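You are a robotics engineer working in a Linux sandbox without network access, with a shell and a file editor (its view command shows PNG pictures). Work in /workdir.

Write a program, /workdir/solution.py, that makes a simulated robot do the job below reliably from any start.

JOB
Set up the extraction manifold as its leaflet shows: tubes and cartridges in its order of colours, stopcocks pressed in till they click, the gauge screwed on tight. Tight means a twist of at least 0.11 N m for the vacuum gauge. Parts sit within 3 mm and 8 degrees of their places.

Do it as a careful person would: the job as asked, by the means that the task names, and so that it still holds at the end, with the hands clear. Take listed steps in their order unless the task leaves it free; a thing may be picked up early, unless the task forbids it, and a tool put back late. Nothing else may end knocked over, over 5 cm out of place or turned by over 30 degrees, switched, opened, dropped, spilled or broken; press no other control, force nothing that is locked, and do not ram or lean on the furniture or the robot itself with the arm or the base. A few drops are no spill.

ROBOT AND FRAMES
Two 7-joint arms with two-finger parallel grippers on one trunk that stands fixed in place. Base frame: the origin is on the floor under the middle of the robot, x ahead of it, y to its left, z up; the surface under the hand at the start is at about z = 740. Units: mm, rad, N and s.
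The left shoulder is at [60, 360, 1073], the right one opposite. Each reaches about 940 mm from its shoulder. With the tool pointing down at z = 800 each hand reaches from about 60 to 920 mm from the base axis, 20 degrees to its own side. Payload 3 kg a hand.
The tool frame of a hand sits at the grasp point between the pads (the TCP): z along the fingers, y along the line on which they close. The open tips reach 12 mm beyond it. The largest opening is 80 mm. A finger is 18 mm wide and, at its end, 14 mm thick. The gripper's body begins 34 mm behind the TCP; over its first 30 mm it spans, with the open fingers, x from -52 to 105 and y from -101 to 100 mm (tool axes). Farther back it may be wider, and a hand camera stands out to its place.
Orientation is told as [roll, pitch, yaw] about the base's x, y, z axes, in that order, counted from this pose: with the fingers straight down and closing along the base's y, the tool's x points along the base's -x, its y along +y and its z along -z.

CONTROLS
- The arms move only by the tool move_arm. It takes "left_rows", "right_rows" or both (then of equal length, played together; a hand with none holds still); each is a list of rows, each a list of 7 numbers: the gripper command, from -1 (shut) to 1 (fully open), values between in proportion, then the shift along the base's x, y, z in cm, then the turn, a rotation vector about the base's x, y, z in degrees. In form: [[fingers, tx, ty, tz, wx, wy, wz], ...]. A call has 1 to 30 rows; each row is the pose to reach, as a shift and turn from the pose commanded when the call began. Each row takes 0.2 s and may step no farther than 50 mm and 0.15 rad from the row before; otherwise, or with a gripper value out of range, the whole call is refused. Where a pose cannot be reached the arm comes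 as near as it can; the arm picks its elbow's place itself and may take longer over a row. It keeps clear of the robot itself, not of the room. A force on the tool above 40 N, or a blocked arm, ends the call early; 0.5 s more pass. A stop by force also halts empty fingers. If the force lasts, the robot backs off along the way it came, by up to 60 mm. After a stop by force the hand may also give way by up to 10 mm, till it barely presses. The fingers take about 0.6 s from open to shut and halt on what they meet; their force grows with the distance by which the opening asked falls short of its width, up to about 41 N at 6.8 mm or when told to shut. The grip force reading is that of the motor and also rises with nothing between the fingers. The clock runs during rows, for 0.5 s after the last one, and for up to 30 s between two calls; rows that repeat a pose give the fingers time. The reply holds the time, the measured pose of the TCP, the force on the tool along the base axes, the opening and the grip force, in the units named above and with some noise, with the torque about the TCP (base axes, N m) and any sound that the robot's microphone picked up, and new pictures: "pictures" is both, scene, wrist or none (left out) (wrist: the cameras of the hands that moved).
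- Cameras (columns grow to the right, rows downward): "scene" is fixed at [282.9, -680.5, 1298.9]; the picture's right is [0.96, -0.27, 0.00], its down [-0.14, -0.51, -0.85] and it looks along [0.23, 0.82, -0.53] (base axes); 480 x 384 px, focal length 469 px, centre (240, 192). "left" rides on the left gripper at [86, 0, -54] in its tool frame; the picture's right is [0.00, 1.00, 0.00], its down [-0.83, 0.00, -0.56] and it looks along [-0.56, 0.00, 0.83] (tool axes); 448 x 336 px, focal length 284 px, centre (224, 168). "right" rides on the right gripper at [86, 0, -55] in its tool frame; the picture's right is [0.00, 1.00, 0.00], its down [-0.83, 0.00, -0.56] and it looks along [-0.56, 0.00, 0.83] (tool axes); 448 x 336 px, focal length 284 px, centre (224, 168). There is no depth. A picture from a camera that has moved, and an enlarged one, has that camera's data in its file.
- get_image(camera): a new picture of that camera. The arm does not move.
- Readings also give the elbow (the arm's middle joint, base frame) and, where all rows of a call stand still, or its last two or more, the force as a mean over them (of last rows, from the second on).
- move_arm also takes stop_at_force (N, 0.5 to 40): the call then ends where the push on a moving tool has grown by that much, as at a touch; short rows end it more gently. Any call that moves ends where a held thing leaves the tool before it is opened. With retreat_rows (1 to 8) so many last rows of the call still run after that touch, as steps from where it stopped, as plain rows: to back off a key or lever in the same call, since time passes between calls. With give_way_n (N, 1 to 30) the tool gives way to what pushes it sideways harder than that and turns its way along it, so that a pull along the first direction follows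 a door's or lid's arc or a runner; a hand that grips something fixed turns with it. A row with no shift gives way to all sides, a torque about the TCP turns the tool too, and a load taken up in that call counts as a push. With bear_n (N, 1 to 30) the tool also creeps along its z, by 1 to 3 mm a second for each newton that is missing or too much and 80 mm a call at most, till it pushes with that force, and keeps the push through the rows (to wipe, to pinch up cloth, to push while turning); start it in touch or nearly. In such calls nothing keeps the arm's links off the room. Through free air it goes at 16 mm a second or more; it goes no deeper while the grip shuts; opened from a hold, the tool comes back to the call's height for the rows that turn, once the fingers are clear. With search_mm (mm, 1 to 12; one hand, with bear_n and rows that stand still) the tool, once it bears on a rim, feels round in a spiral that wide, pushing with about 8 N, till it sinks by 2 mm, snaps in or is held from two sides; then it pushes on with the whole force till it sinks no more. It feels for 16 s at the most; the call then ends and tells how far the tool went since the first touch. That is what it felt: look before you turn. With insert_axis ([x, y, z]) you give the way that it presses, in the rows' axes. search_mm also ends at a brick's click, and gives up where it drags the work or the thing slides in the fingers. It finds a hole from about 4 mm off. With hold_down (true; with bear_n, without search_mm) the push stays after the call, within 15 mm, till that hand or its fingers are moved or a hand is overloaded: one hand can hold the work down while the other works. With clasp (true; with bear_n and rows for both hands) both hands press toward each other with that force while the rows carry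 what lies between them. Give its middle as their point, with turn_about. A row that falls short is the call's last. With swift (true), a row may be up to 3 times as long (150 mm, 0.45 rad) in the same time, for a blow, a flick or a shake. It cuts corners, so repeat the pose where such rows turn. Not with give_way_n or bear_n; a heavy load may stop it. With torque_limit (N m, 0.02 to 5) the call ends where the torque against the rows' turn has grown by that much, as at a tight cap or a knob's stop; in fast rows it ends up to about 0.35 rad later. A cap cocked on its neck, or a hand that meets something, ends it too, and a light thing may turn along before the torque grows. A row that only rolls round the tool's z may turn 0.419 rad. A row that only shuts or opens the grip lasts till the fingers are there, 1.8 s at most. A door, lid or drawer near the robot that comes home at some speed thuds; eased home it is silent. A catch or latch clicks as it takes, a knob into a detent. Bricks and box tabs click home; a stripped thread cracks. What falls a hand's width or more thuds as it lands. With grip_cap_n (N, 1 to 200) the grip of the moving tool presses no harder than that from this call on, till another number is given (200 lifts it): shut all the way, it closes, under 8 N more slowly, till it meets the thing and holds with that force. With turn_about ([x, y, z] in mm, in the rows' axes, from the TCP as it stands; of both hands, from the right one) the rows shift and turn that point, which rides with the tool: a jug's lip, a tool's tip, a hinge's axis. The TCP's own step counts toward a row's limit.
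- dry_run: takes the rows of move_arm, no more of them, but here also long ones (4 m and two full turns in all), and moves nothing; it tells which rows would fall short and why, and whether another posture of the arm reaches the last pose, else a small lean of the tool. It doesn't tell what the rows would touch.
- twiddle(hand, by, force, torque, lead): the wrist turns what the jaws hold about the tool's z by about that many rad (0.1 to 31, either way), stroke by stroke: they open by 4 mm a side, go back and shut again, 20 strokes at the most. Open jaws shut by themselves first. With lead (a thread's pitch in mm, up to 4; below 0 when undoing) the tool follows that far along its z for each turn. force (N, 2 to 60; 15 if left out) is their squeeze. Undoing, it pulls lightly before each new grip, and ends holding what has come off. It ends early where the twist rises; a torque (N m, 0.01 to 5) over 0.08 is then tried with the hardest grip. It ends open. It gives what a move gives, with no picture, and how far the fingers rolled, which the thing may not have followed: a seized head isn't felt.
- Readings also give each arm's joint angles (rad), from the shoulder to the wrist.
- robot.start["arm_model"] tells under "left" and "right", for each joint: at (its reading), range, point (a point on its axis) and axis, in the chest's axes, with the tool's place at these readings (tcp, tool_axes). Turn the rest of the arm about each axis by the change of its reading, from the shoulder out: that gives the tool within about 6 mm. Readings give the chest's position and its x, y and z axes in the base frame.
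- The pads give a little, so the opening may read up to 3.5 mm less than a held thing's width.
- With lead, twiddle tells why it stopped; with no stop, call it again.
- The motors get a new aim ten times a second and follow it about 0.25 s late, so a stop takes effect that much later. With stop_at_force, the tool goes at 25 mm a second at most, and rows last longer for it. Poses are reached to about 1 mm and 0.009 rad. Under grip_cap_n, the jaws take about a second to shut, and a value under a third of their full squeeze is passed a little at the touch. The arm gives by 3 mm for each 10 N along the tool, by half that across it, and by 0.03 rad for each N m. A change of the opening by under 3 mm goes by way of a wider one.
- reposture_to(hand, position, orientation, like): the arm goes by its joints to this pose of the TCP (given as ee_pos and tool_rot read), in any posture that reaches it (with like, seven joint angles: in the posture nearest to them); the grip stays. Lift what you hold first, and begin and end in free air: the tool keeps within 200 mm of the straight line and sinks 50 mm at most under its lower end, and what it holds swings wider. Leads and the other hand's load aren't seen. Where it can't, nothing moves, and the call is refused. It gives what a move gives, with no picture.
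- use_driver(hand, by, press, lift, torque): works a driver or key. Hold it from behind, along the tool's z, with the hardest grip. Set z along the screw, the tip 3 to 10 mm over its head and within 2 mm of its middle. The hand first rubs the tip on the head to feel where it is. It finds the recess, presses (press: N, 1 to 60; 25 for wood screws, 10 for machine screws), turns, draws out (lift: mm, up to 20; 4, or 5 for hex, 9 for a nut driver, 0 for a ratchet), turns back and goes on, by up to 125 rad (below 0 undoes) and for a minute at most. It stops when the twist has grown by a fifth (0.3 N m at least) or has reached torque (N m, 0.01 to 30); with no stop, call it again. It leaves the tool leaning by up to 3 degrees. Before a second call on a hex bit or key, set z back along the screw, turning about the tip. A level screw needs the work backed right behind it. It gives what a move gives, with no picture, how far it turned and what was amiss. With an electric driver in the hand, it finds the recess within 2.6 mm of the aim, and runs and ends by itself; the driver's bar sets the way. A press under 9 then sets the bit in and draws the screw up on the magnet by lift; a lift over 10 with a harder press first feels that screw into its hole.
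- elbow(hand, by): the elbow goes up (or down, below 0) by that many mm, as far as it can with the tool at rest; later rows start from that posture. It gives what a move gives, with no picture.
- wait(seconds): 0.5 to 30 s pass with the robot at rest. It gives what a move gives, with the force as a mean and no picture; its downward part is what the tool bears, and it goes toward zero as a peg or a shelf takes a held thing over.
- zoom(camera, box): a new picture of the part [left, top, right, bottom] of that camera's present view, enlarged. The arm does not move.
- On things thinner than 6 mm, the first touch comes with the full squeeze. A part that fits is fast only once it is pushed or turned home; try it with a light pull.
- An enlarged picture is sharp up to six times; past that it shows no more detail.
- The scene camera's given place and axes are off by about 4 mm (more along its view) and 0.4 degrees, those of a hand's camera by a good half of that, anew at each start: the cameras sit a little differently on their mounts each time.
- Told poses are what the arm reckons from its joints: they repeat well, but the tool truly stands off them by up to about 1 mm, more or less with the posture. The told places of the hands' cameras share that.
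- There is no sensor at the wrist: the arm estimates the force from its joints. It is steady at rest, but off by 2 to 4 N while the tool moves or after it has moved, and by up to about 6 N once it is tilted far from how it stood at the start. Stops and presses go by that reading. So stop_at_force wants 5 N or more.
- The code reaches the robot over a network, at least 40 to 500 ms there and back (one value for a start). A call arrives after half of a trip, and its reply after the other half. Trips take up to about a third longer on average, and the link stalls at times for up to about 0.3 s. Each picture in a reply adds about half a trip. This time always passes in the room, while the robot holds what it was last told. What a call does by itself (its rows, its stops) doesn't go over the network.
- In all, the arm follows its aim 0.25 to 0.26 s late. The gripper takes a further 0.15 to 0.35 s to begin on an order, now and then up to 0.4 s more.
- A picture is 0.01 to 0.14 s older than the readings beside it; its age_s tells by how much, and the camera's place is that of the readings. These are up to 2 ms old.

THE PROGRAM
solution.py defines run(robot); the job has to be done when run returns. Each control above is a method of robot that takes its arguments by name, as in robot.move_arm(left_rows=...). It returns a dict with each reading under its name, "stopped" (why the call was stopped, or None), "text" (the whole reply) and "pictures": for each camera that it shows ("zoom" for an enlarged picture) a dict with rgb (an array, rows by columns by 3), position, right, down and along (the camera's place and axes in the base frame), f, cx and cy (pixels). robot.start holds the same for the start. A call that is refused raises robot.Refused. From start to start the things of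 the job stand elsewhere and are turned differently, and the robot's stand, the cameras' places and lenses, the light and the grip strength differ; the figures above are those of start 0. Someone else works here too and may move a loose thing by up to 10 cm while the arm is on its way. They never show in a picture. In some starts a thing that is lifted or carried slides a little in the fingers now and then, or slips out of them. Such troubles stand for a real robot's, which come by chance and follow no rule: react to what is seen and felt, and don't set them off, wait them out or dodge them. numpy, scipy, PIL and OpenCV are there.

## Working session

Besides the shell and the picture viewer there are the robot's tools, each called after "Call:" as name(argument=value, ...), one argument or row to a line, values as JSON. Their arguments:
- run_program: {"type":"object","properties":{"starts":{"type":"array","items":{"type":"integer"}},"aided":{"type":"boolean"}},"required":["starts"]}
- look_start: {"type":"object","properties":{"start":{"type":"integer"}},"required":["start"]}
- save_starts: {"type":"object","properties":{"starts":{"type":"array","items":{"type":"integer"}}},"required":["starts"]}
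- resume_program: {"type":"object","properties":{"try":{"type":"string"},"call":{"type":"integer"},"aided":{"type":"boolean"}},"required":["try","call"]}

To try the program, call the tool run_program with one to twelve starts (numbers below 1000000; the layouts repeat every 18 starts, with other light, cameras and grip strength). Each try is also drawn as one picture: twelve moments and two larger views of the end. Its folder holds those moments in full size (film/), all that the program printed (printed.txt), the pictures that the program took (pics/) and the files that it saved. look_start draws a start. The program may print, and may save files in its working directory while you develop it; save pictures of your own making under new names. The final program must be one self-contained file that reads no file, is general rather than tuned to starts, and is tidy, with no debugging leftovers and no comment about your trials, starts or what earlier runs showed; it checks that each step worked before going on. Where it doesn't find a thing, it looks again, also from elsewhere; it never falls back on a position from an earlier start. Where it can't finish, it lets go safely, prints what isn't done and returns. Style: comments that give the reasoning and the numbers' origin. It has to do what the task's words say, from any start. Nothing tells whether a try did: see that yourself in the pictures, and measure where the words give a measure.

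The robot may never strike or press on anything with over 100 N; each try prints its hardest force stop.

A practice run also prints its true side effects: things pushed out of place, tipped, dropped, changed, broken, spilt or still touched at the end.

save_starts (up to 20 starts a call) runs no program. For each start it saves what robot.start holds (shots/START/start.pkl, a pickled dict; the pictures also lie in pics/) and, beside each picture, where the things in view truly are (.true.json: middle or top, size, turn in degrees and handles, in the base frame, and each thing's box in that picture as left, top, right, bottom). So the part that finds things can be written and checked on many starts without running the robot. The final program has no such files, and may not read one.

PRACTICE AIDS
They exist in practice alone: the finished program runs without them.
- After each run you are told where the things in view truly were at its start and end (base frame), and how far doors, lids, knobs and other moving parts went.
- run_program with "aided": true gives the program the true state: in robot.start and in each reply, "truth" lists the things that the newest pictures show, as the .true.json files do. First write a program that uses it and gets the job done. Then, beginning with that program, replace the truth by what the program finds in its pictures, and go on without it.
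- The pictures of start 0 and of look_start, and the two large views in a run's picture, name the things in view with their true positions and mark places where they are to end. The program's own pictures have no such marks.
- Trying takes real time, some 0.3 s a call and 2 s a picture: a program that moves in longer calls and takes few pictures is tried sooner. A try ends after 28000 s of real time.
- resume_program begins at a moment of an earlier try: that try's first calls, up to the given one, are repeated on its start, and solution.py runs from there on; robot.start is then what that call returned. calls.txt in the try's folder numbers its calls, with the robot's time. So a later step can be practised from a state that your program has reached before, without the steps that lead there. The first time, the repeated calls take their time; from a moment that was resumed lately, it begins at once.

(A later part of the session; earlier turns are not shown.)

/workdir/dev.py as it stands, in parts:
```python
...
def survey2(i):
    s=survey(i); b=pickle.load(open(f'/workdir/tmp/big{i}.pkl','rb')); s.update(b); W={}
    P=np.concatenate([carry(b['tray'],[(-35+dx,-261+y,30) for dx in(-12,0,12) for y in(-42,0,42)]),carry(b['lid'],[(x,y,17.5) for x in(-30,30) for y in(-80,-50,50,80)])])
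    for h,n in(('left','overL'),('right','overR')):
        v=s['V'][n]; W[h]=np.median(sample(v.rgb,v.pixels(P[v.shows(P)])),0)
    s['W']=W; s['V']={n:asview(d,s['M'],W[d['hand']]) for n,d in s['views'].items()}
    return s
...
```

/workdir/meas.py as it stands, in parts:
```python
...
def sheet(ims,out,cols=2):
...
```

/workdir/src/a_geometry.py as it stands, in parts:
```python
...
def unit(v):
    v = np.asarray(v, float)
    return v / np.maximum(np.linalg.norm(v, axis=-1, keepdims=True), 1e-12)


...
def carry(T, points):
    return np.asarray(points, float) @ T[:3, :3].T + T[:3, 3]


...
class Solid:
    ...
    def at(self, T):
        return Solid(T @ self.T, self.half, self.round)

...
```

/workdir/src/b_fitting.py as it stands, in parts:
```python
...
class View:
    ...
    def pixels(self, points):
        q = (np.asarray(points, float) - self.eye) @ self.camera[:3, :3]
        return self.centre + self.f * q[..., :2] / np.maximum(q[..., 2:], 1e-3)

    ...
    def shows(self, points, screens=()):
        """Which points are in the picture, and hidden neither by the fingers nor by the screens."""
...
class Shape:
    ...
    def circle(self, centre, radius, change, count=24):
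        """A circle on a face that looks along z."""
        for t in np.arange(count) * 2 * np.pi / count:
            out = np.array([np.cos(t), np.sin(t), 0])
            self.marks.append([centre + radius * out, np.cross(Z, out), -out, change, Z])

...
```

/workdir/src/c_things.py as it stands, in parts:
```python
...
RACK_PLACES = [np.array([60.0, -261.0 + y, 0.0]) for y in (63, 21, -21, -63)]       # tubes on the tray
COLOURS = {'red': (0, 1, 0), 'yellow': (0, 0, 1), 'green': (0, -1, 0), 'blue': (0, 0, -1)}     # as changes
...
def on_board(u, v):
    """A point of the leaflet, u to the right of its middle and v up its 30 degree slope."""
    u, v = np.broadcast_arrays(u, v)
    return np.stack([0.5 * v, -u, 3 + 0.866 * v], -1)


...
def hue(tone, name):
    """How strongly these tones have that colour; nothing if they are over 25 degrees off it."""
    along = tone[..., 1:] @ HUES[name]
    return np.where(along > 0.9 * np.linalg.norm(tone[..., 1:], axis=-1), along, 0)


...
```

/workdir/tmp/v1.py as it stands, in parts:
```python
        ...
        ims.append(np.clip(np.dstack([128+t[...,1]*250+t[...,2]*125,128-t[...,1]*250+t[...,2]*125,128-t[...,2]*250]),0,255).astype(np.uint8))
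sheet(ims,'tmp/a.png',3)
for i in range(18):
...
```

```bash
cd /workdir && for f in tmp/t2.py tmp/t3.py tmp/t4.py tmp/g2.py x9.py; do echo "=== $f"; cat $f; done; ls runs tmp | head -150
```

```text
=== tmp/t2.py
import sys; sys.path.insert(0,'/workdir')
from dev import *
FLAT=(5,5,.3,.1,.1,3)
out={}
for i in map(int,sys.argv[1:]):
    s=survey(i); V=s['V']; O=[V['overL'],V['overR']]; t0=time.time()
    sc,T=search(TRAY,[pose((600,80,746),about(Z,a)) for a in range(-30,31,3)],O,(250,300),7)[0]
    K,q=fit(TRAY,T,O,10,FLAT); t1=time.time()
    print(i,'tray',round(sc,2),round(q,2),(K[:3,3]-s['kit']).round(1),round(heading(K[:3,0]),2),f'{t1-t0:.1f}s',end=' | ')
    T,q=fit(TANK,K,[V['overL'],V['overR'],V['B']],6,FLAT); print('tank',round(q,2),(T[:3,3]-s['kit']).round(1),round(heading(T[:3,0]),2),end=' | ')
    o={'tray':K,'tank':T}
    for n,sh in(('lid',LID),('carrier',CARRIER)):
        sc,T=search(sh,[K@pose((-40,220,0),about(Z,a)) for a in range(0,180,5)],O,(200,200),5)[0]
        T,q=fit(sh,T,O,8,FLAT); tr=s['things'](n)[0]; o[n]=T
        print(n,round(sc,2),round(q,2),(T[:2,3]-tr['centre'][:2]).round(1),round(wrapped(heading(T[:3,1])-tr['yaw'],180),1),end=' | ')
    sc,T=search(GAUGE,[K@pose((-40,-60,-3))],O,(300,450),5)[0]
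    T,q=fit(GAUGE,T,O,6,(5,5,3,.1,.1,.1));tr=s['things']('gauge')[0]; print('gauge',round(sc,2),round(q,2),(T[:3,3]-tr['centre']+(0,0,16)).round(1),end=' | '); o['gauge']=T
    t2=time.time()
    sc,T=search(LEAFLET,[K@pose((190,0,-6),about(Z,a)) for a in range(-20,21,2)],[V['leaf']],(110,300),5)[0]
    T,q=fit(LEAFLET,T,[V['leaf'],V['B']],8,FLAT); o['leaflet']=T
    print('leaf',round(sc,2),round(q,2),(T[:2,3]-s['kit'][:2]).round(),round(heading(T[:3,0]),1),f'{t2-t1:.1f} {time.time()-t2:.1f}s')
    pickle.dump(o,open(f'/workdir/tmp/big{i}.pkl','wb'))
=== tmp/t3.py
import sys; sys.path.insert(0,'/workdir')
from dev import *
for i in map(int,sys.argv[1:]):
    s=survey2(i); V=s['V']; K=s['tray']
    scr=[x.at(s['tank']) for x in TANK_BULK]+[x.at(s['leaflet']) for x in LEAFLET.solids]+[x.at(s['lid']) for x in LID.solids]+[x.at(s['carrier']) for x in CARRIER.solids]+[x.at(s['gauge']) for x in GAUGE.solids]+[x.at(K) for x in TRAY.solids[5:]]+[rod(carry(K,p),carry(K,p+100*Z),9) for p in RACK_PLACES]
    def ground(p):
        q=carry(inverse(K),p); d=max(abs(q[0]+45)-160,abs(q[1]+8)-350); return (746. if d<0 else 740.),abs(d+2.5)
    tr=s['things']('stopc')+s['things']('cartr'); C=np.array([t['centre'] for t in tr])
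    hits={k:[] for k in range(len(tr))}; false=[]
    for n in ['overL','overR','A','B']:
        v=V[n]
        for kind in ['stopcock',*COLOURS]:
            sh=STOPCOCK if kind=='stopcock' else CARTRIDGES[kind]
            P=spots(v,kind,752,scr); q=carry(inverse(K),P); P=P[(abs(q[:,0]+30)<330)&(abs(q[:,1]+50)<560)]
            for p in P[:12]:
                g,d=ground(p)
                sc,T=search(sh,lying_poses(sh,np.r_[p[:2],g]),[v],16,2.7)[0]
                c=carry(T,(5,0,8) if kind=='stopcock' else (0,0,29.5)); k=np.linalg.norm(C-c,axis=1).argmin()
                if np.linalg.norm(C[k]-c)<15 and (kind=='stopcock')==('stop' in tr[k]['name']): hits[k].append((n,sc,T,kind))
                elif sc>.3: false.append(f'{n}:{kind[:2]}{sc:.2f}{(c-K[:3,3])[:2].round()}')
    print(i,' '.join(f"{tr[k]['name'][0]}[{','.join(f'{h[0][-1]}{h[1]*100:.0f}' for h in hits[k])}]" for k in hits),'FALSE',*false)
    pickle.dump((tr,hits),open(f'/workdir/tmp/hits{i}.pkl','wb'))
=== tmp/t4.py
import sys; sys.path.insert(0,'/workdir')
from dev import *
for i in map(int,sys.argv[1:]):
    s=survey2(i); V=s['V']; K=s['tray']; scr=screens_of(s)
    def ground(p):
        q=carry(inverse(K),p); d=max(abs(q[0]+45)-160,abs(q[1]+8)-350); return (746. if d<0 else 740.),abs(d+2.5)
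    tr,hits=pickle.load(open(f'/workdir/tmp/hits{i}.pkl','rb')); ims=[]; o=[]; parts=[]
    for k,t in enumerate(tr):
        c=np.array(t['centre']); zs=[n for n in V if '_' in n]
        n=min(zs,key=lambda n:np.linalg.norm(V[n].pixels(c)-(224,168))); v=V[n]
        kind=max(hits[k],key=lambda h:h[1])[3]; sh=STOPCOCK if kind=='stopcock' else CARTRIDGES[kind]
        P=spots(v,kind,752,scr)
        if not len(P): o.append('nospot'); P=c[None]
        p=P[np.linalg.norm(P-c,axis=1).argmin()]; g,d=ground(p); t0=time.time()
        H=search(sh,lying_poses(sh,np.r_[p[:2],g]),[v],18,2,count=40)
        H2=[H[0]]+[h for h in H if angle(h[1][:3,2],H[0][1][:3,2])>40][:1]
        F=[fit_lying(sh,T,[v],3,scr,d>(22 if kind=='stopcock' else 45)) for _,T in H2]
        T,q=max(F,key=lambda f:f[1]); cc=carry(T,(5,0,8) if kind=='stopcock' else (0,0,29.5))
        o.append(f"{kind[0]}{H2[0][0]*100:.0f}/{q*100:.0f}"+(f"({min(f[1] for f in F)*100:.0f})" if len(F)>1 else '')+f"e{np.linalg.norm((cc-c)[:2]):.1f},{(cc-c)[2]:.0f},t{angle(T[:3,2],Z)-t['tilt']:.0f}")
        ims.append(cv2.resize(draw(v,[(sh,T)],1,scr),None,fx=.5,fy=.5,interpolation=cv2.INTER_AREA)); parts.append((kind,T))
    print(i,*o); sheet(ims,f'/workdir/tmp/z{i}.png',8); pickle.dump(parts,open(f'/workdir/tmp/parts{i}.pkl','wb'))
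=== tmp/g2.py
import sys; sys.path.insert(0,'/workdir')
from dev import *
for i in map(int,sys.argv[1:]):
    b,A,s=fake(i); K=b.tray.T; rnd=np.random.default_rng(0); t0=time.time(); o=[]
    b.carrier.T=None; b.lid.T=K@pose(128*Z)
    for t in b.tubes: t.T=None
    P=b.stopcocks+b.cartridges
    for p in P:
        def best(to_stand,but,n):
            g=roomy(b,side_grasps(p,to_stand,rnd,n),but)[:100]
            c=np.array([g.costs+strain(a,g.tools,b.relief(0,but)) for a in A]).min(0) if len(g) else np.zeros(0)
            return f"{c.min():.1f}/{np.isfinite(c).sum()}" if np.isfinite(c).any() else None
        r=best(True,P,1500)
        if r: o.insert(0,p.kind[0]+r); continue
        q=(carry(p.T,middle_of(p.shape))-K[:3,3])[:2].round()
        r=best(False,P,6000)
        o.append(f"\n   {p.name} {q} shift {r}"+('' if r and float(r.split('/')[0])<7 else f" without tank {best(False,P+[b.tank,b.lid],6000)}"))
    print(i,f'{time.time()-t0:.0f}s',*o,flush=True)
=== x9.py
def restore(robot):
    H=Hands(robot); b=H.bench; L,Rr=H.arms
    b.tray.T=pose((550,108,746)); b.tank.T=pose((540.3,108,746)); b.lid.T=pose((541.45,107.7,873.3))
    b.leaflet.T=pose((694,108,740),about(Z,-1.7)); b.gauge.T=pose((338,186,743))
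    L.mount=shifted(MOUNT,(-1.68,2.15,2.79)); Rr.mount=shifted(MOUNT,(-2.53,-1.9,3.26)); L.white=Rr.white=np.array([180,176.5,169.5]); H.parked.add(Rr)
    return H,b,L,Rr
def locate(H,arm,thing,p):
    H.travel(arm,pose(np.r_[p,746+260],axes(-Z,Y))@inverse(MOUNT),80)
    v=arm.look(around(np.r_[p,750],55)); g=H.bench.ground(np.r_[p,750])[0]
    hits=search(thing.shape,lying_poses(thing.shape,np.r_[p,g]),[v],14,2)
    thing.T=hits[0][1]; H.measure(thing,[v])
def run(robot):
    H,b,L,Rr=restore(robot); s=b.stopcocks[0]
    L.opening=0; H.let_go(L,3); say(L,'released'); tr(robot,'stopc')
    L.move(shifted(L.tool,45*Z),step=15); say(L,'up'); tr(robot,'stopc')
    s.T=b.lid.T@pose((0,69,17.5+1))
    place=b.lid.T@pose((0,29,17.5),about(Z,180))
    arm,_=H.pick(s,lambda:top_grasps(s,(0,0,24),14,(90,270)),np.array([place])); say(arm,'lifted'); H.measure_grip(arm)
    H.travel(arm,shifted(place,20*Z)@inverse(arm.grip)); H.measure_grip(arm)
    arm.move(shifted(place,11*Z)@inverse(arm.grip),step=8); say(arm,'over')
    for z in (6,3,2,1,0.5,0,-.5,-1,-2):
        st=arm.move(shifted(place,z*Z)@inverse(arm.grip),hold=2,stop_at_force=12); say(arm,f'z{z}'); print('      at',(arm.tool@arm.grip-place)[:3,3])
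        if st or 'snap' in arm.reply['text']: break
    H.let_go(arm,3); arm.move(shifted(arm.tool,45*Z),step=15); H.measure(s,[arm.look(around(place[:3,3]+10*Z,25))]); tr(robot,'stopc')
    c=b.cartridges[2]; locate(H,L,c,(459,221))
    seats=np.array([s.T@pose((0,0,25),about(Z,a)) for a in range(0,360,15)])
    arm,place=H.pick(c,lambda:side_grasps(c,True,np.random.default_rng(1),1500),seats)
    arm.move(shifted(arm.tool,40*Z)); H.measure_grip(arm)
    H.travel(arm,shifted(place,20*Z)@inverse(arm.grip)); say(arm,'hover'); print(place[:3,3]); H.measure_grip(arm); arm.look()
    arm.move(shifted(place,11*Z)@inverse(arm.grip),step=8); say(arm,'over')
    for z in (8,6,4,2,1,0,-1,-2,-3):
        st=arm.move(shifted(place,z*Z)@inverse(arm.grip),hold=2,stop_at_force=10); say(arm,f'z{z}'); print('      at',(arm.tool@arm.grip-place)[:3,3])
        if st or 'snap' in arm.reply['text']: break
    arm.look(around(place[:3,3]+10*Z,35)); tr(robot,'cartr')
    H.let_go(arm,3); arm.move(shifted(arm.tool,-25*unit(arm.tool[:3,2]*(1,1,0))),step=10); tr(robot,'cartr'); arm.look()
runs:
002_start1
003_start4
004_start4
005_start6
006_start6
007_start1
008_start6
009_start2
009_start6
009_start8
010_start0
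010_start1
010_start10
010_start11
010_start12
010_start13
010_start14
010_start3
010_start4
010_start5
010_start7
010_start9
011_start15
011_start16
011_start17
012_start2
013_start2
014_start2
015_start2
016_start2
017_start2
018_start2
019_start2

tmp:
a.png
all.png
all.txt
b.png
ba.py
big0.pkl
big1.pkl
big10.pkl
big11.pkl
big12.pkl
big13.pkl
big14.pkl
big15.pkl
big16.pkl
big17.pkl
big2.pkl
big3.pkl
big4.pkl
big5.pkl
big6.pkl
big7.pkl
big8.pkl
big9.pkl
f1.py
f2.py
f3.py
f4.py
f5.py
g1.py
g1a.txt
g1b.txt
g2.py
hits0.pkl
hits1.pkl
hits10.pkl
hits11.pkl
hits12.pkl
hits13.pkl
hits14.pkl
hits15.pkl
hits16.pkl
hits17.pkl
hits2.pkl
hits3.pkl
hits4.pkl
hits5.pkl
hits6.pkl
hits7.pkl
hits8.pkl
hits9.pkl
lay.py
m.png
m0.png
m1.png
o1.txt
o2.txt
parts0.pkl
parts1.pkl
parts10.pkl
parts11.pkl
parts12.pkl
parts13.pkl
parts14.pkl
parts15.pkl
parts16.pkl
parts17.pkl
parts2.pkl
parts3.pkl
parts4.pkl
parts5.pkl
parts6.pkl
parts7.pkl
parts8.pkl
parts9.pkl
t1.py
t2.py
t3.py
t4.py
t5.py
t6.py
v1.py
z0.png
z1.png
z10.png
z11.png
z12.png
z13.png
z14.png
z15.png
z16.png
z17.png
z2.png
z3.png
z4.png
z5.png
z6.png
z7.png
z8.png
z9.png
```

View /workdir/start0/pics/000_scene.png

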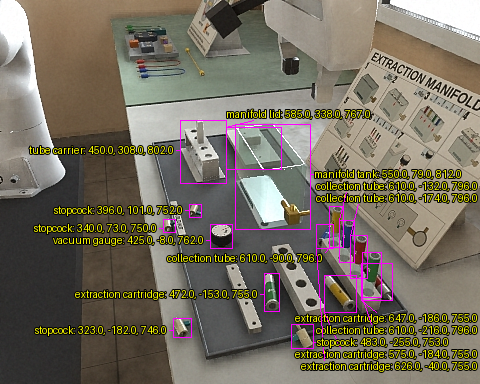

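```bash
cd /workdir && cat tmp/lay.py; cat tmp/g1a.txt tmp/g1b.txt | head -60; (python tmp/g2.py 0 1 2 3 4 5 6 7 8 > tmp/o1.txt & python tmp/g2.py 9 10 11 12 13 14 15 16 17 > tmp/o2.txt; wait); cat tmp/o1.txt tmp/o2.txt
```

```text
import json,numpy as np,cv2
W=np.full((3*420,6*330,3),255,np.uint8)
for i in range(18):
    T={}
    th=[]
    for c in ['scene','left','right']:
        for t in json.load(open(f'shots/{i}/pics/000_{c}.true.json'))['things']:
            k=(t['name'],tuple(t['centre']))
            T[k]=t
    th=list(T.values())
    tube=[t for t in th if 'collection' in t['name']]
    tank=[t for t in th if 'tank' in t['name']]
    lid=[t for t in th if 'lid' in t['name']]
    o=np.array(tank[0]['centre'][:2]) if tank else np.array(lid[0]['centre'][:2])-[35,259]
    print(i,'tank',o,'n',len(th), 'keys',set(k for t in th for k in t)-{'name','centre','size','yaw','tilt','foot_top_z','box'})
    print('   C',' '.join(f"({t['centre'][0]-o[0]:.0f},{t['centre'][1]-o[1]:.0f},{t['centre'][2]:.0f} t{t['tilt']})" for t in th if 'cartr' in t['name']))
    print('   S',' '.join(f"({t['centre'][0]-o[0]:.0f},{t['centre'][1]-o[1]:.0f},{t['centre'][2]:.0f} t{t['tilt']})" for t in th if 'stop' in t['name']),' G',' '.join(f"({t['centre'][0]-o[0]:.0f},{t['centre'][1]-o[1]:.0f},{t['centre'][2]:.0f} t{t['tilt']})" for t in th if 'gauge' in t['name']))
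0 15s c3.5/100 s3.9/16 s5.0/25 s3.8/11 
   stopcock [-231. -295.] shift 3.9/100 
   red cartridge [  97. -288.] shift 10.4/1 without tank 9.0/3 
   yellow cartridge [  26. -298.] shift 9.3/1 without tank None 
   blue cartridge [  71. -153.] shift 4.7/22
1 11s c7.2/16 c8.4/1 c1.8/100 s2.8/100 
   stopcock [-219.  -36.] shift 3.7/93 
   stopcock [ 149. -257.] shift 2.1/100 
   stopcock [-129.   10.] shift 2.3/85 
   blue cartridge [ -46. -355.] shift 4.3/100
2 12s c1.9/100 s4.4/64 s2.4/100 s5.4/86 
   stopcock [ 71. -37.] shift None without tank 1.5/100 
   red cartridge [-68.  13.] shift 6.7/9 
   green cartridge [-82. 108.] shift 2.2/98 
   blue cartridge [  74. -113.] shift 4.9/3
3 8s c1.8/100 c2.2/90 c4.5/72 c10.0/1 s7.0/26 s2.4/100 
   stopcock [-222.  -81.] shift 3.9/94 
   stopcock [ 133. -348.] shift 4.8/100
4 11s c2.0/100 c7.0/13 c3.0/19 s2.1/82 
   stopcock [-221. -332.] shift 3.2/99 
   stopcock [ -95. -121.] shift 4.2/100 
   stopcock [ -65. -283.] shift 5.1/44 
   red cartridge [  25. -252.] shift 9.8/1 without tank 9.0/1
5 9s c4.5/88 c4.6/97 c4.5/100 c2.4/100 s4.2/100 s2.0/100 
   stopcock [-94.  -2.] shift 5.6/26 
   stopcock [  30. -182.] shift 7.7/4 without tank 3.6/100
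6 10s c5.9/8 c2.0/100 c6.3/100 c2.3/100 s9.0/10 
   stopcock [ -38. -372.] shift 4.9/100 
   stopcock [ 85. -46.] shift None without tank 1.6/100 
   stopcock [  91. -299.] shift 5.4/79
7 9s c4.1/100 c1.9/100 c1.8/100 c2.5/8 s5.3/4 s1.9/100 
   stopcock [ 104. -304.] shift 5.2/41 
   stopcock [-194. -281.] shift 2.6/100
8 14s c2.2/100 c7.2/3 s1.9/100 
   stopcock [  81. -108.] shift 5.1/9 
   stopcock [  90. -272.] shift 2.6/68 
   stopcock [ 127. -278.] shift 4.4/79 
   green cartridge [94. 42.] shift None without tank 1.6/100 
   blue cartridge [ 137. -248.] shift 1.6/83
9 11s c3.4/37 c1.9/100 c1.9/100 s1.8/100 s2.7/90 
   stopcock [  30. -261.] shift 5.2/37 
   stopcock [-168. -378.] shift 4.2/84 
   blue cartridge [-79. -12.] shift 2.7/83
10 12s c1.9/100 c2.0/89 c1.9/100 s1.9/100 s4.2/65 s1.9/100 
   stopcock [-75.  90.] shift 2.6/30 
   yellow cartridge [79. -8.] shift None without tank 1.5/100
11 8s c1.8/100 c5.6/19 c3.0/100 c2.8/100 s2.0/100 s2.0/100 
   stopcock [-99. -55.] shift 4.4/98 
   stopcock [-228.  -64.] shift 2.8/99
12 13s c1.9/100 c1.9/100 c1.9/100 s2.3/100 
   stopcock [ 75. -79.] shift None without tank 1.5/100 
   stopcock [ -85. -377.] shift 4.2/94 
   stopcock [-218. -341.] shift 5.0/100 
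   red cartridge [  16. -152.] shift None without tank 1.6/100
13 9s c1.8/100 c2.2/100 c1.8/100 c1.9/100 s2.1/100 s3.3/54 s2.9/100 
   stopcock [  92. -127.] shift None without tank 1.9/49
14 9s c5.6/6 c7.4/20 c2.0/100 c1.8/100 s2.0/100 s8.7/2 
   stopcock [-61.  25.] shift None without tank 1.5/100 
   stopcock [-223. -142.] shift 2.1/98
15 6s c2.0/100 c1.8/100 c1.9/100 c1.8/100 s7.2/2 s2.0/100 s1.8/98 s4.5/22
0 16s c3.5/100 s3.9/16 s5.0/25 s3.8/11 
   stopcock [-231. -295.] shift 3.9/100 
   red cartridge [  97. -288.] shift 10.4/1 without tank 9.0/3 
   yellow cartridge [  26. -298.] shift 9.3/1 without tank None 
   blue cartridge [  71. -153.] shift 4.7/22
1 11s c7.2/16 c8.4/1 c1.8/100 s2.8/100 
   stopcock [-219.  -36.] shift 3.7/93 
   stopcock [ 149. -257.] shift 2.1/100 
   stopcock [-129.   10.] shift 2.3/85 
   blue cartridge [ -46. -355.] shift 4.3/100
2 14s c1.9/100 s4.4/64 s2.4/100 s5.4/86 
   stopcock [ 71. -37.] shift None without tank 1.5/100 
   red cartridge [-68.  13.] shift 6.7/9 
   green cartridge [-82. 108.] shift 2.2/98 
   blue cartridge [  74. -113.] shift 4.9/3
3 9s c1.8/100 c2.2/90 c4.5/72 c10.0/1 s7.0/26 s2.4/100 
   stopcock [-222.  -81.] shift 3.9/94 
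   stopcock [ 133. -348.] shift 4.8/100
4 12s c2.0/100 c7.0/13 c3.0/19 s2.1/82 
   stopcock [-221. -332.] shift 3.2/99 
   stopcock [ -95. -121.] shift 4.2/100 
   stopcock [ -65. -283.] shift 5.1/44 
   red cartridge [  25. -252.] shift 9.8/1 without tank 9.0/1
5 10s c4.5/88 c4.6/97 c4.5/100 c2.4/100 s4.2/100 s2.0/100 
   stopcock [-94.  -2.] shift 5.6/26 
   stopcock [  30. -182.] shift 7.7/4 without tank 3.6/100
6 11s c5.9/8 c2.0/100 c6.3/100 c2.3/100 s9.0/10 
   stopcock [ -38. -372.] shift 4.9/100 
   stopcock [ 85. -46.] shift None without tank 1.6/100 
   stopcock [  91. -299.] shift 5.4/79
7 9s c4.1/100 c1.9/100 c1.8/100 c2.5/8 s5.3/4 s1.9/100 
   stopcock [ 104. -304.] shift 5.2/41 
   stopcock [-194. -281.] shift 2.6/100
8 14s c2.2/100 c7.2/3 s1.9/100 
   stopcock [  81. -108.] shift 5.1/9 
   stopcock [  90. -272.] shift 2.6/68 
   stopcock [ 127. -278.] shift 4.4/79 
   green cartridge [94. 42.] shift None without tank 1.6/100 
   blue cartridge [ 137. -248.] shift 1.6/83
9 12s c3.4/37 c1.9/100 c1.9/100 s1.8/100 s2.7/90 
   stopcock [  30. -261.] shift 5.2/37 
   stopcock [-168. -378.] shift 4.2/84 
   blue cartridge [-79. -12.] shift 2.7/83
10 13s c1.9/100 c2.0/89 c1.9/100 s1.9/100 s4.2/65 s1.9/100 
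   stopcock [-75.  90.] shift 2.6/30 
   yellow cartridge [79. -8.] shift None without tank 1.5/100
11 9s c1.8/100 c5.6/19 c3.0/100 c2.8/100 s2.0/100 s2.0/100 
   stopcock [-99. -55.] shift 4.4/98 
   stopcock [-228.  -64.] shift 2.8/99
12 15s c1.9/100 c1.9/100 c1.9/100 s2.3/100 
   stopcock [ 75. -79.] shift None without tank 1.5/100 
   stopcock [ -85. -377.] shift 4.2/94 
   stopcock [-218. -341.] shift 5.0/100 
   red cartridge [  16. -152.] shift None without tank 1.6/100
13 10s c1.8/100 c2.2/100 c1.8/100 c1.9/100 s2.1/100 s3.3/54 s2.9/100 
   stopcock [  92. -127.] shift None without tank 1.9/49
14 9s c5.6/6 c7.4/20 c2.0/100 c1.8/100 s2.0/100 s8.7/2 
   stopcock [-61.  25.] shift None without tank 1.5/100 
   stopcock [-223. -142.] shift 2.1/98
15 7s c2.0/100 c1.8/100 c1.9/100 c1.8/100 s7.2/2 s2.0/100 s1.8/98 s4.5/22
16 10s c5.0/77 c1.9/100 c7.0/100 c1.8/100 s5.7/16 s4.5/4 
   stopcock [  26. -199.] shift None without tank 3.4/100 
   stopcock [-153. -373.] shift 5.0/95
17 10s c1.9/100 c1.9/100 c1.9/100 s5.3/23 s1.8/100 s1.9/85 
   stopcock [-137.  -18.] shift 4.1/92 
   green cartridge [70. 10.] shift None without tank 1.8/100
```

View /workdir/tmp/all.png

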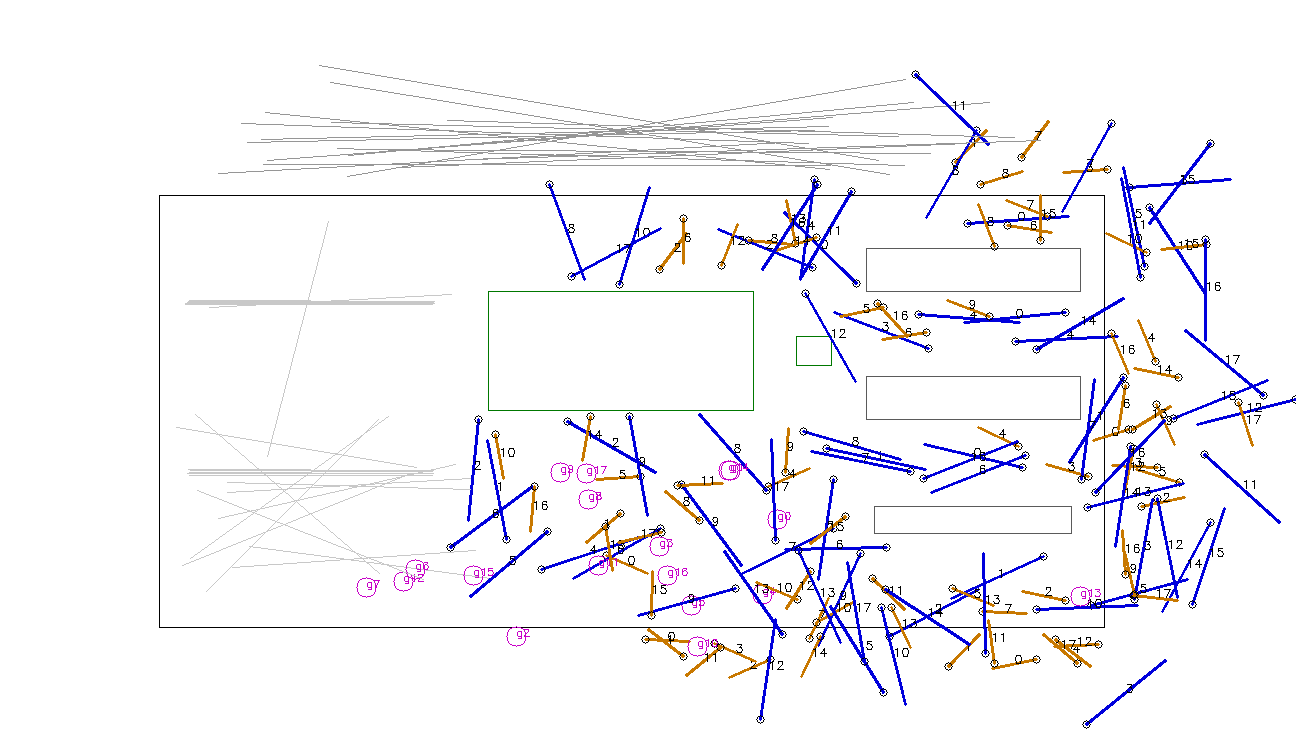

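```bash
cd /workdir && cat > tmp/l1.py <<'EOF'
import sys; sys.path.insert(0,'/workdir')
from dev import *
ims=[]
P3=[(23.5,240),(35,238),(52,234),(63.5,231)]; PF=[(-126,80),(-115,78),(-100,74),(-89,71)]
for i in range(18):
    s=survey2(i); V=s['V']; L=s['leaflet']; o=[]
    for n in ('leaf','leafz'):
        v=V[n]
        for PP in (P3,PF):
            r=[]
            for u,w in PP:
                P=carry(L,on_board(u+np.array([-1,0,1]*3),w+np.repeat([-3,0,3],3)))
                t=v.at(P); a={c:hue(t,c).mean() for c in COLOURS}; b=max(a,key=a.get)
                r.append(f'{b[0]}{a[b]*100:.0f}' if v.shows(P).all() else '-')
            o.append(','.join(r))
    v=V['A']; r=[]
    for p in RACK_PLACES:
        c=carry(s['tray'],p); out=unit((v.eye-c)*(1,1,0)); P=c+8*out+np.arange(60,92,4)[:,None]*Z
        t=v.at(P); a={c:hue(t,c).mean() for c in COLOURS}; b=max(a,key=a.get); r.append(f'{b[0]}{a[b]*100:.0f}')
    print(i,*o,'rack',*r)
    if i in(0,7): 
        v=V['leafz']; im=cv2.resize(v.rgb,None,fx=1.5,fy=1.5)
        for u,w in P3+PF: cv2.circle(im,tuple(int(x) for x in v.pixels(carry(L,on_board(u,w)))*1.5),2,(255,0,255),-1)
        ims.append(im)
sheet(ims,'tmp/a.png',2)
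EOF
python tmp/l1.py; grep -n "truth" runs/012_start2/printed.txt | cut -c1-260; cat x11.py; sed -n 1,12p runs/016_start2/calls.txt | cut -c1-200; ls runs/016_start2
```

```text
0 r51,y44,r0,b17 r37,y34,y6,b4 r69,y58,g7,b35 r51,y42,y5,b17 rack y81 b46 r66 g33
1 r52,y46,r0,b12 r37,y30,y5,b2 r71,y63,r0,b33 r53,y43,r0,b21 rack y89 b48 r77 g29
2 r53,y52,r0,b17 r44,y40,y5,r1 r76,y66,r0,b35 r57,y47,r0,b20 rack y76 b44 r62 g26
3 r50,y43,r0,b6 r42,y34,y18,r3 r72,y63,r0,b32 r62,y52,r0,b19 rack y84 b46 r67 g29
4 r56,y49,r0,b24 r46,y33,r0,b17 r71,y61,g28,b38 r62,y50,g23,- rack y78 b40 r66 g30
5 r37,y37,r0,b11 r20,y20,y7,r2 r63,y57,g4,b32 r40,y34,y1,b17 rack y82 b47 r67 g30
6 r53,y46,r0,b24 r47,y42,r0,b11 r69,y59,g31,b37 r61,y51,r0,b24 rack y85 b50 r81 g38
7 r47,y43,r0,b20 r30,y29,r0,b6 r65,y55,g21,b33 r55,y47,r0,b26 rack y81 b41 r71 g36
8 r56,y50,r0,b20 r45,y46,r0,b2 r75,y64,g8,b36 -,-,-,- rack y84 b42 r68 g31
9 r48,y42,r0,b22 r39,y34,y2,b9 r62,y52,g17,b31 r46,y40,g6,b21 rack y76 b39 r62 g27
10 r36,y36,y6,y7 y29,y30,y20,y11 r61,y56,r0,b16 r50,y46,y7,b5 rack y85 b44 r79 g37
11 r44,y38,r0,b8 r32,y31,y8,r3 r65,y57,r0,b28 r46,y39,r0,b14 rack y81 b46 r72 g29
12 r42,y43,g7,b25 r39,y36,r0,b9 r65,y55,g28,b36 r58,y51,g3,b29 rack y80 b50 r65 g34
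13 r35,y36,r0,b11 r24,y28,y8,r2 r60,y54,g3,b28 r48,y46,r0,b18 rack y79 b48 r68 g36
14 r53,y47,r0,b22 r39,y41,y2,b8 r71,y61,g21,b36 r58,y53,g3,b28 rack y81 b41 r69 g31
15 r39,y39,r0,b4 r26,y31,y15,r4 r68,y60,r0,b28 r53,y48,r0,b18 rack y83 b45 r74 g36
16 r42,y40,r0,b14 r25,y27,y6,b4 r57,y54,g20,b32 r37,y30,g3,b14 rack y80 b44 r68 g34
17 r43,y39,r0,b4 r29,y29,y17,r4 r67,y58,r0,b28 r49,y43,y5,b13 rack y80 b52 r71 g32
7:   truth tank [([544.0, 78.0, 830.0], -90.0, 3)]
10:   truth tank [([545.0, 79.0, 893.0], -90.0, 3)]
13:   truth tank [([545.0, 79.0, 892.0], -90.0, 3)]
15:   truth tank [([544.0, 79.0, 815.0], -90.0, 4)]
17:   truth tank [([540.0, 79.0, 812.0], -90.0, 0)]
24:   truth carrier [([541.0, 109.0, 813.0], -90.0, 0)]
25:   truth carrier [([540.0, 109.0, 813.0], -90.0, 0)]
42:   truth tube [([540.0, 108.0, 813.0], -90.0, 0), ([540.0, 178.0, 811.0], -90.0, 0), ([540.0, 138.0, 811.0], -90.0, 0), ([539.0, 80.0, 811.0], -90.0, 0), ([540.0, 40.0, 811.0], -90.0, 0)]
47:   truth lid [([513.0, 347.0, 767.0], -99.0, 0)]
48:   truth tank [([540.0, 79.0, 812.0], -90.0, 0)]
def run(robot):
    A=Arm(robot,'right'); A.opening=0; stud=np.array([540.3,-35.,828])
    def T(yaw,z=None): return pose((*stud[:2],A.tool[2,3] if z is None else z),about(Z,90+yaw)@DOWN)
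    A.move(T(20,850),stop_at_force=7); say(A,'down'); tr(robot,'gauge')
    for k in range(16):
        st=A.move(T(-20),hold=1,bear_n=4,torque_limit=.3); say(A,f'turn{k} yaw {wrapped(heading(A.tool[:3,0])-270):.0f}'); tr(robot,'gauge')
        if k in(0,5): A.look(around(stud+40*Z,25))
        A.move(A.tool,opening=48,hold=1)
        A.move(T(20)); A.move(A.tool,opening=0,hold=1,grip_cap_n=14)
    A.move(A.tool,opening=50,hold=2); A.move(shifted(A.tool,50*Z)); A.look(around(stud+20*Z,40))
1 2.3 s move_arm
2 5.5 s move_arm
3 6.6 s move_arm
4 6.7 s zoom
5 8.4 s move_arm
6 10.1 s move_arm
7 12.3 s move_arm
8 12.3 s get_image
9 14.4 s move_arm
10 14.5 s get_image
11 18.1 s move_arm
12 18.1 s get_image
calls.txt
film
film.png
pics
printed.txt
solution.py
```

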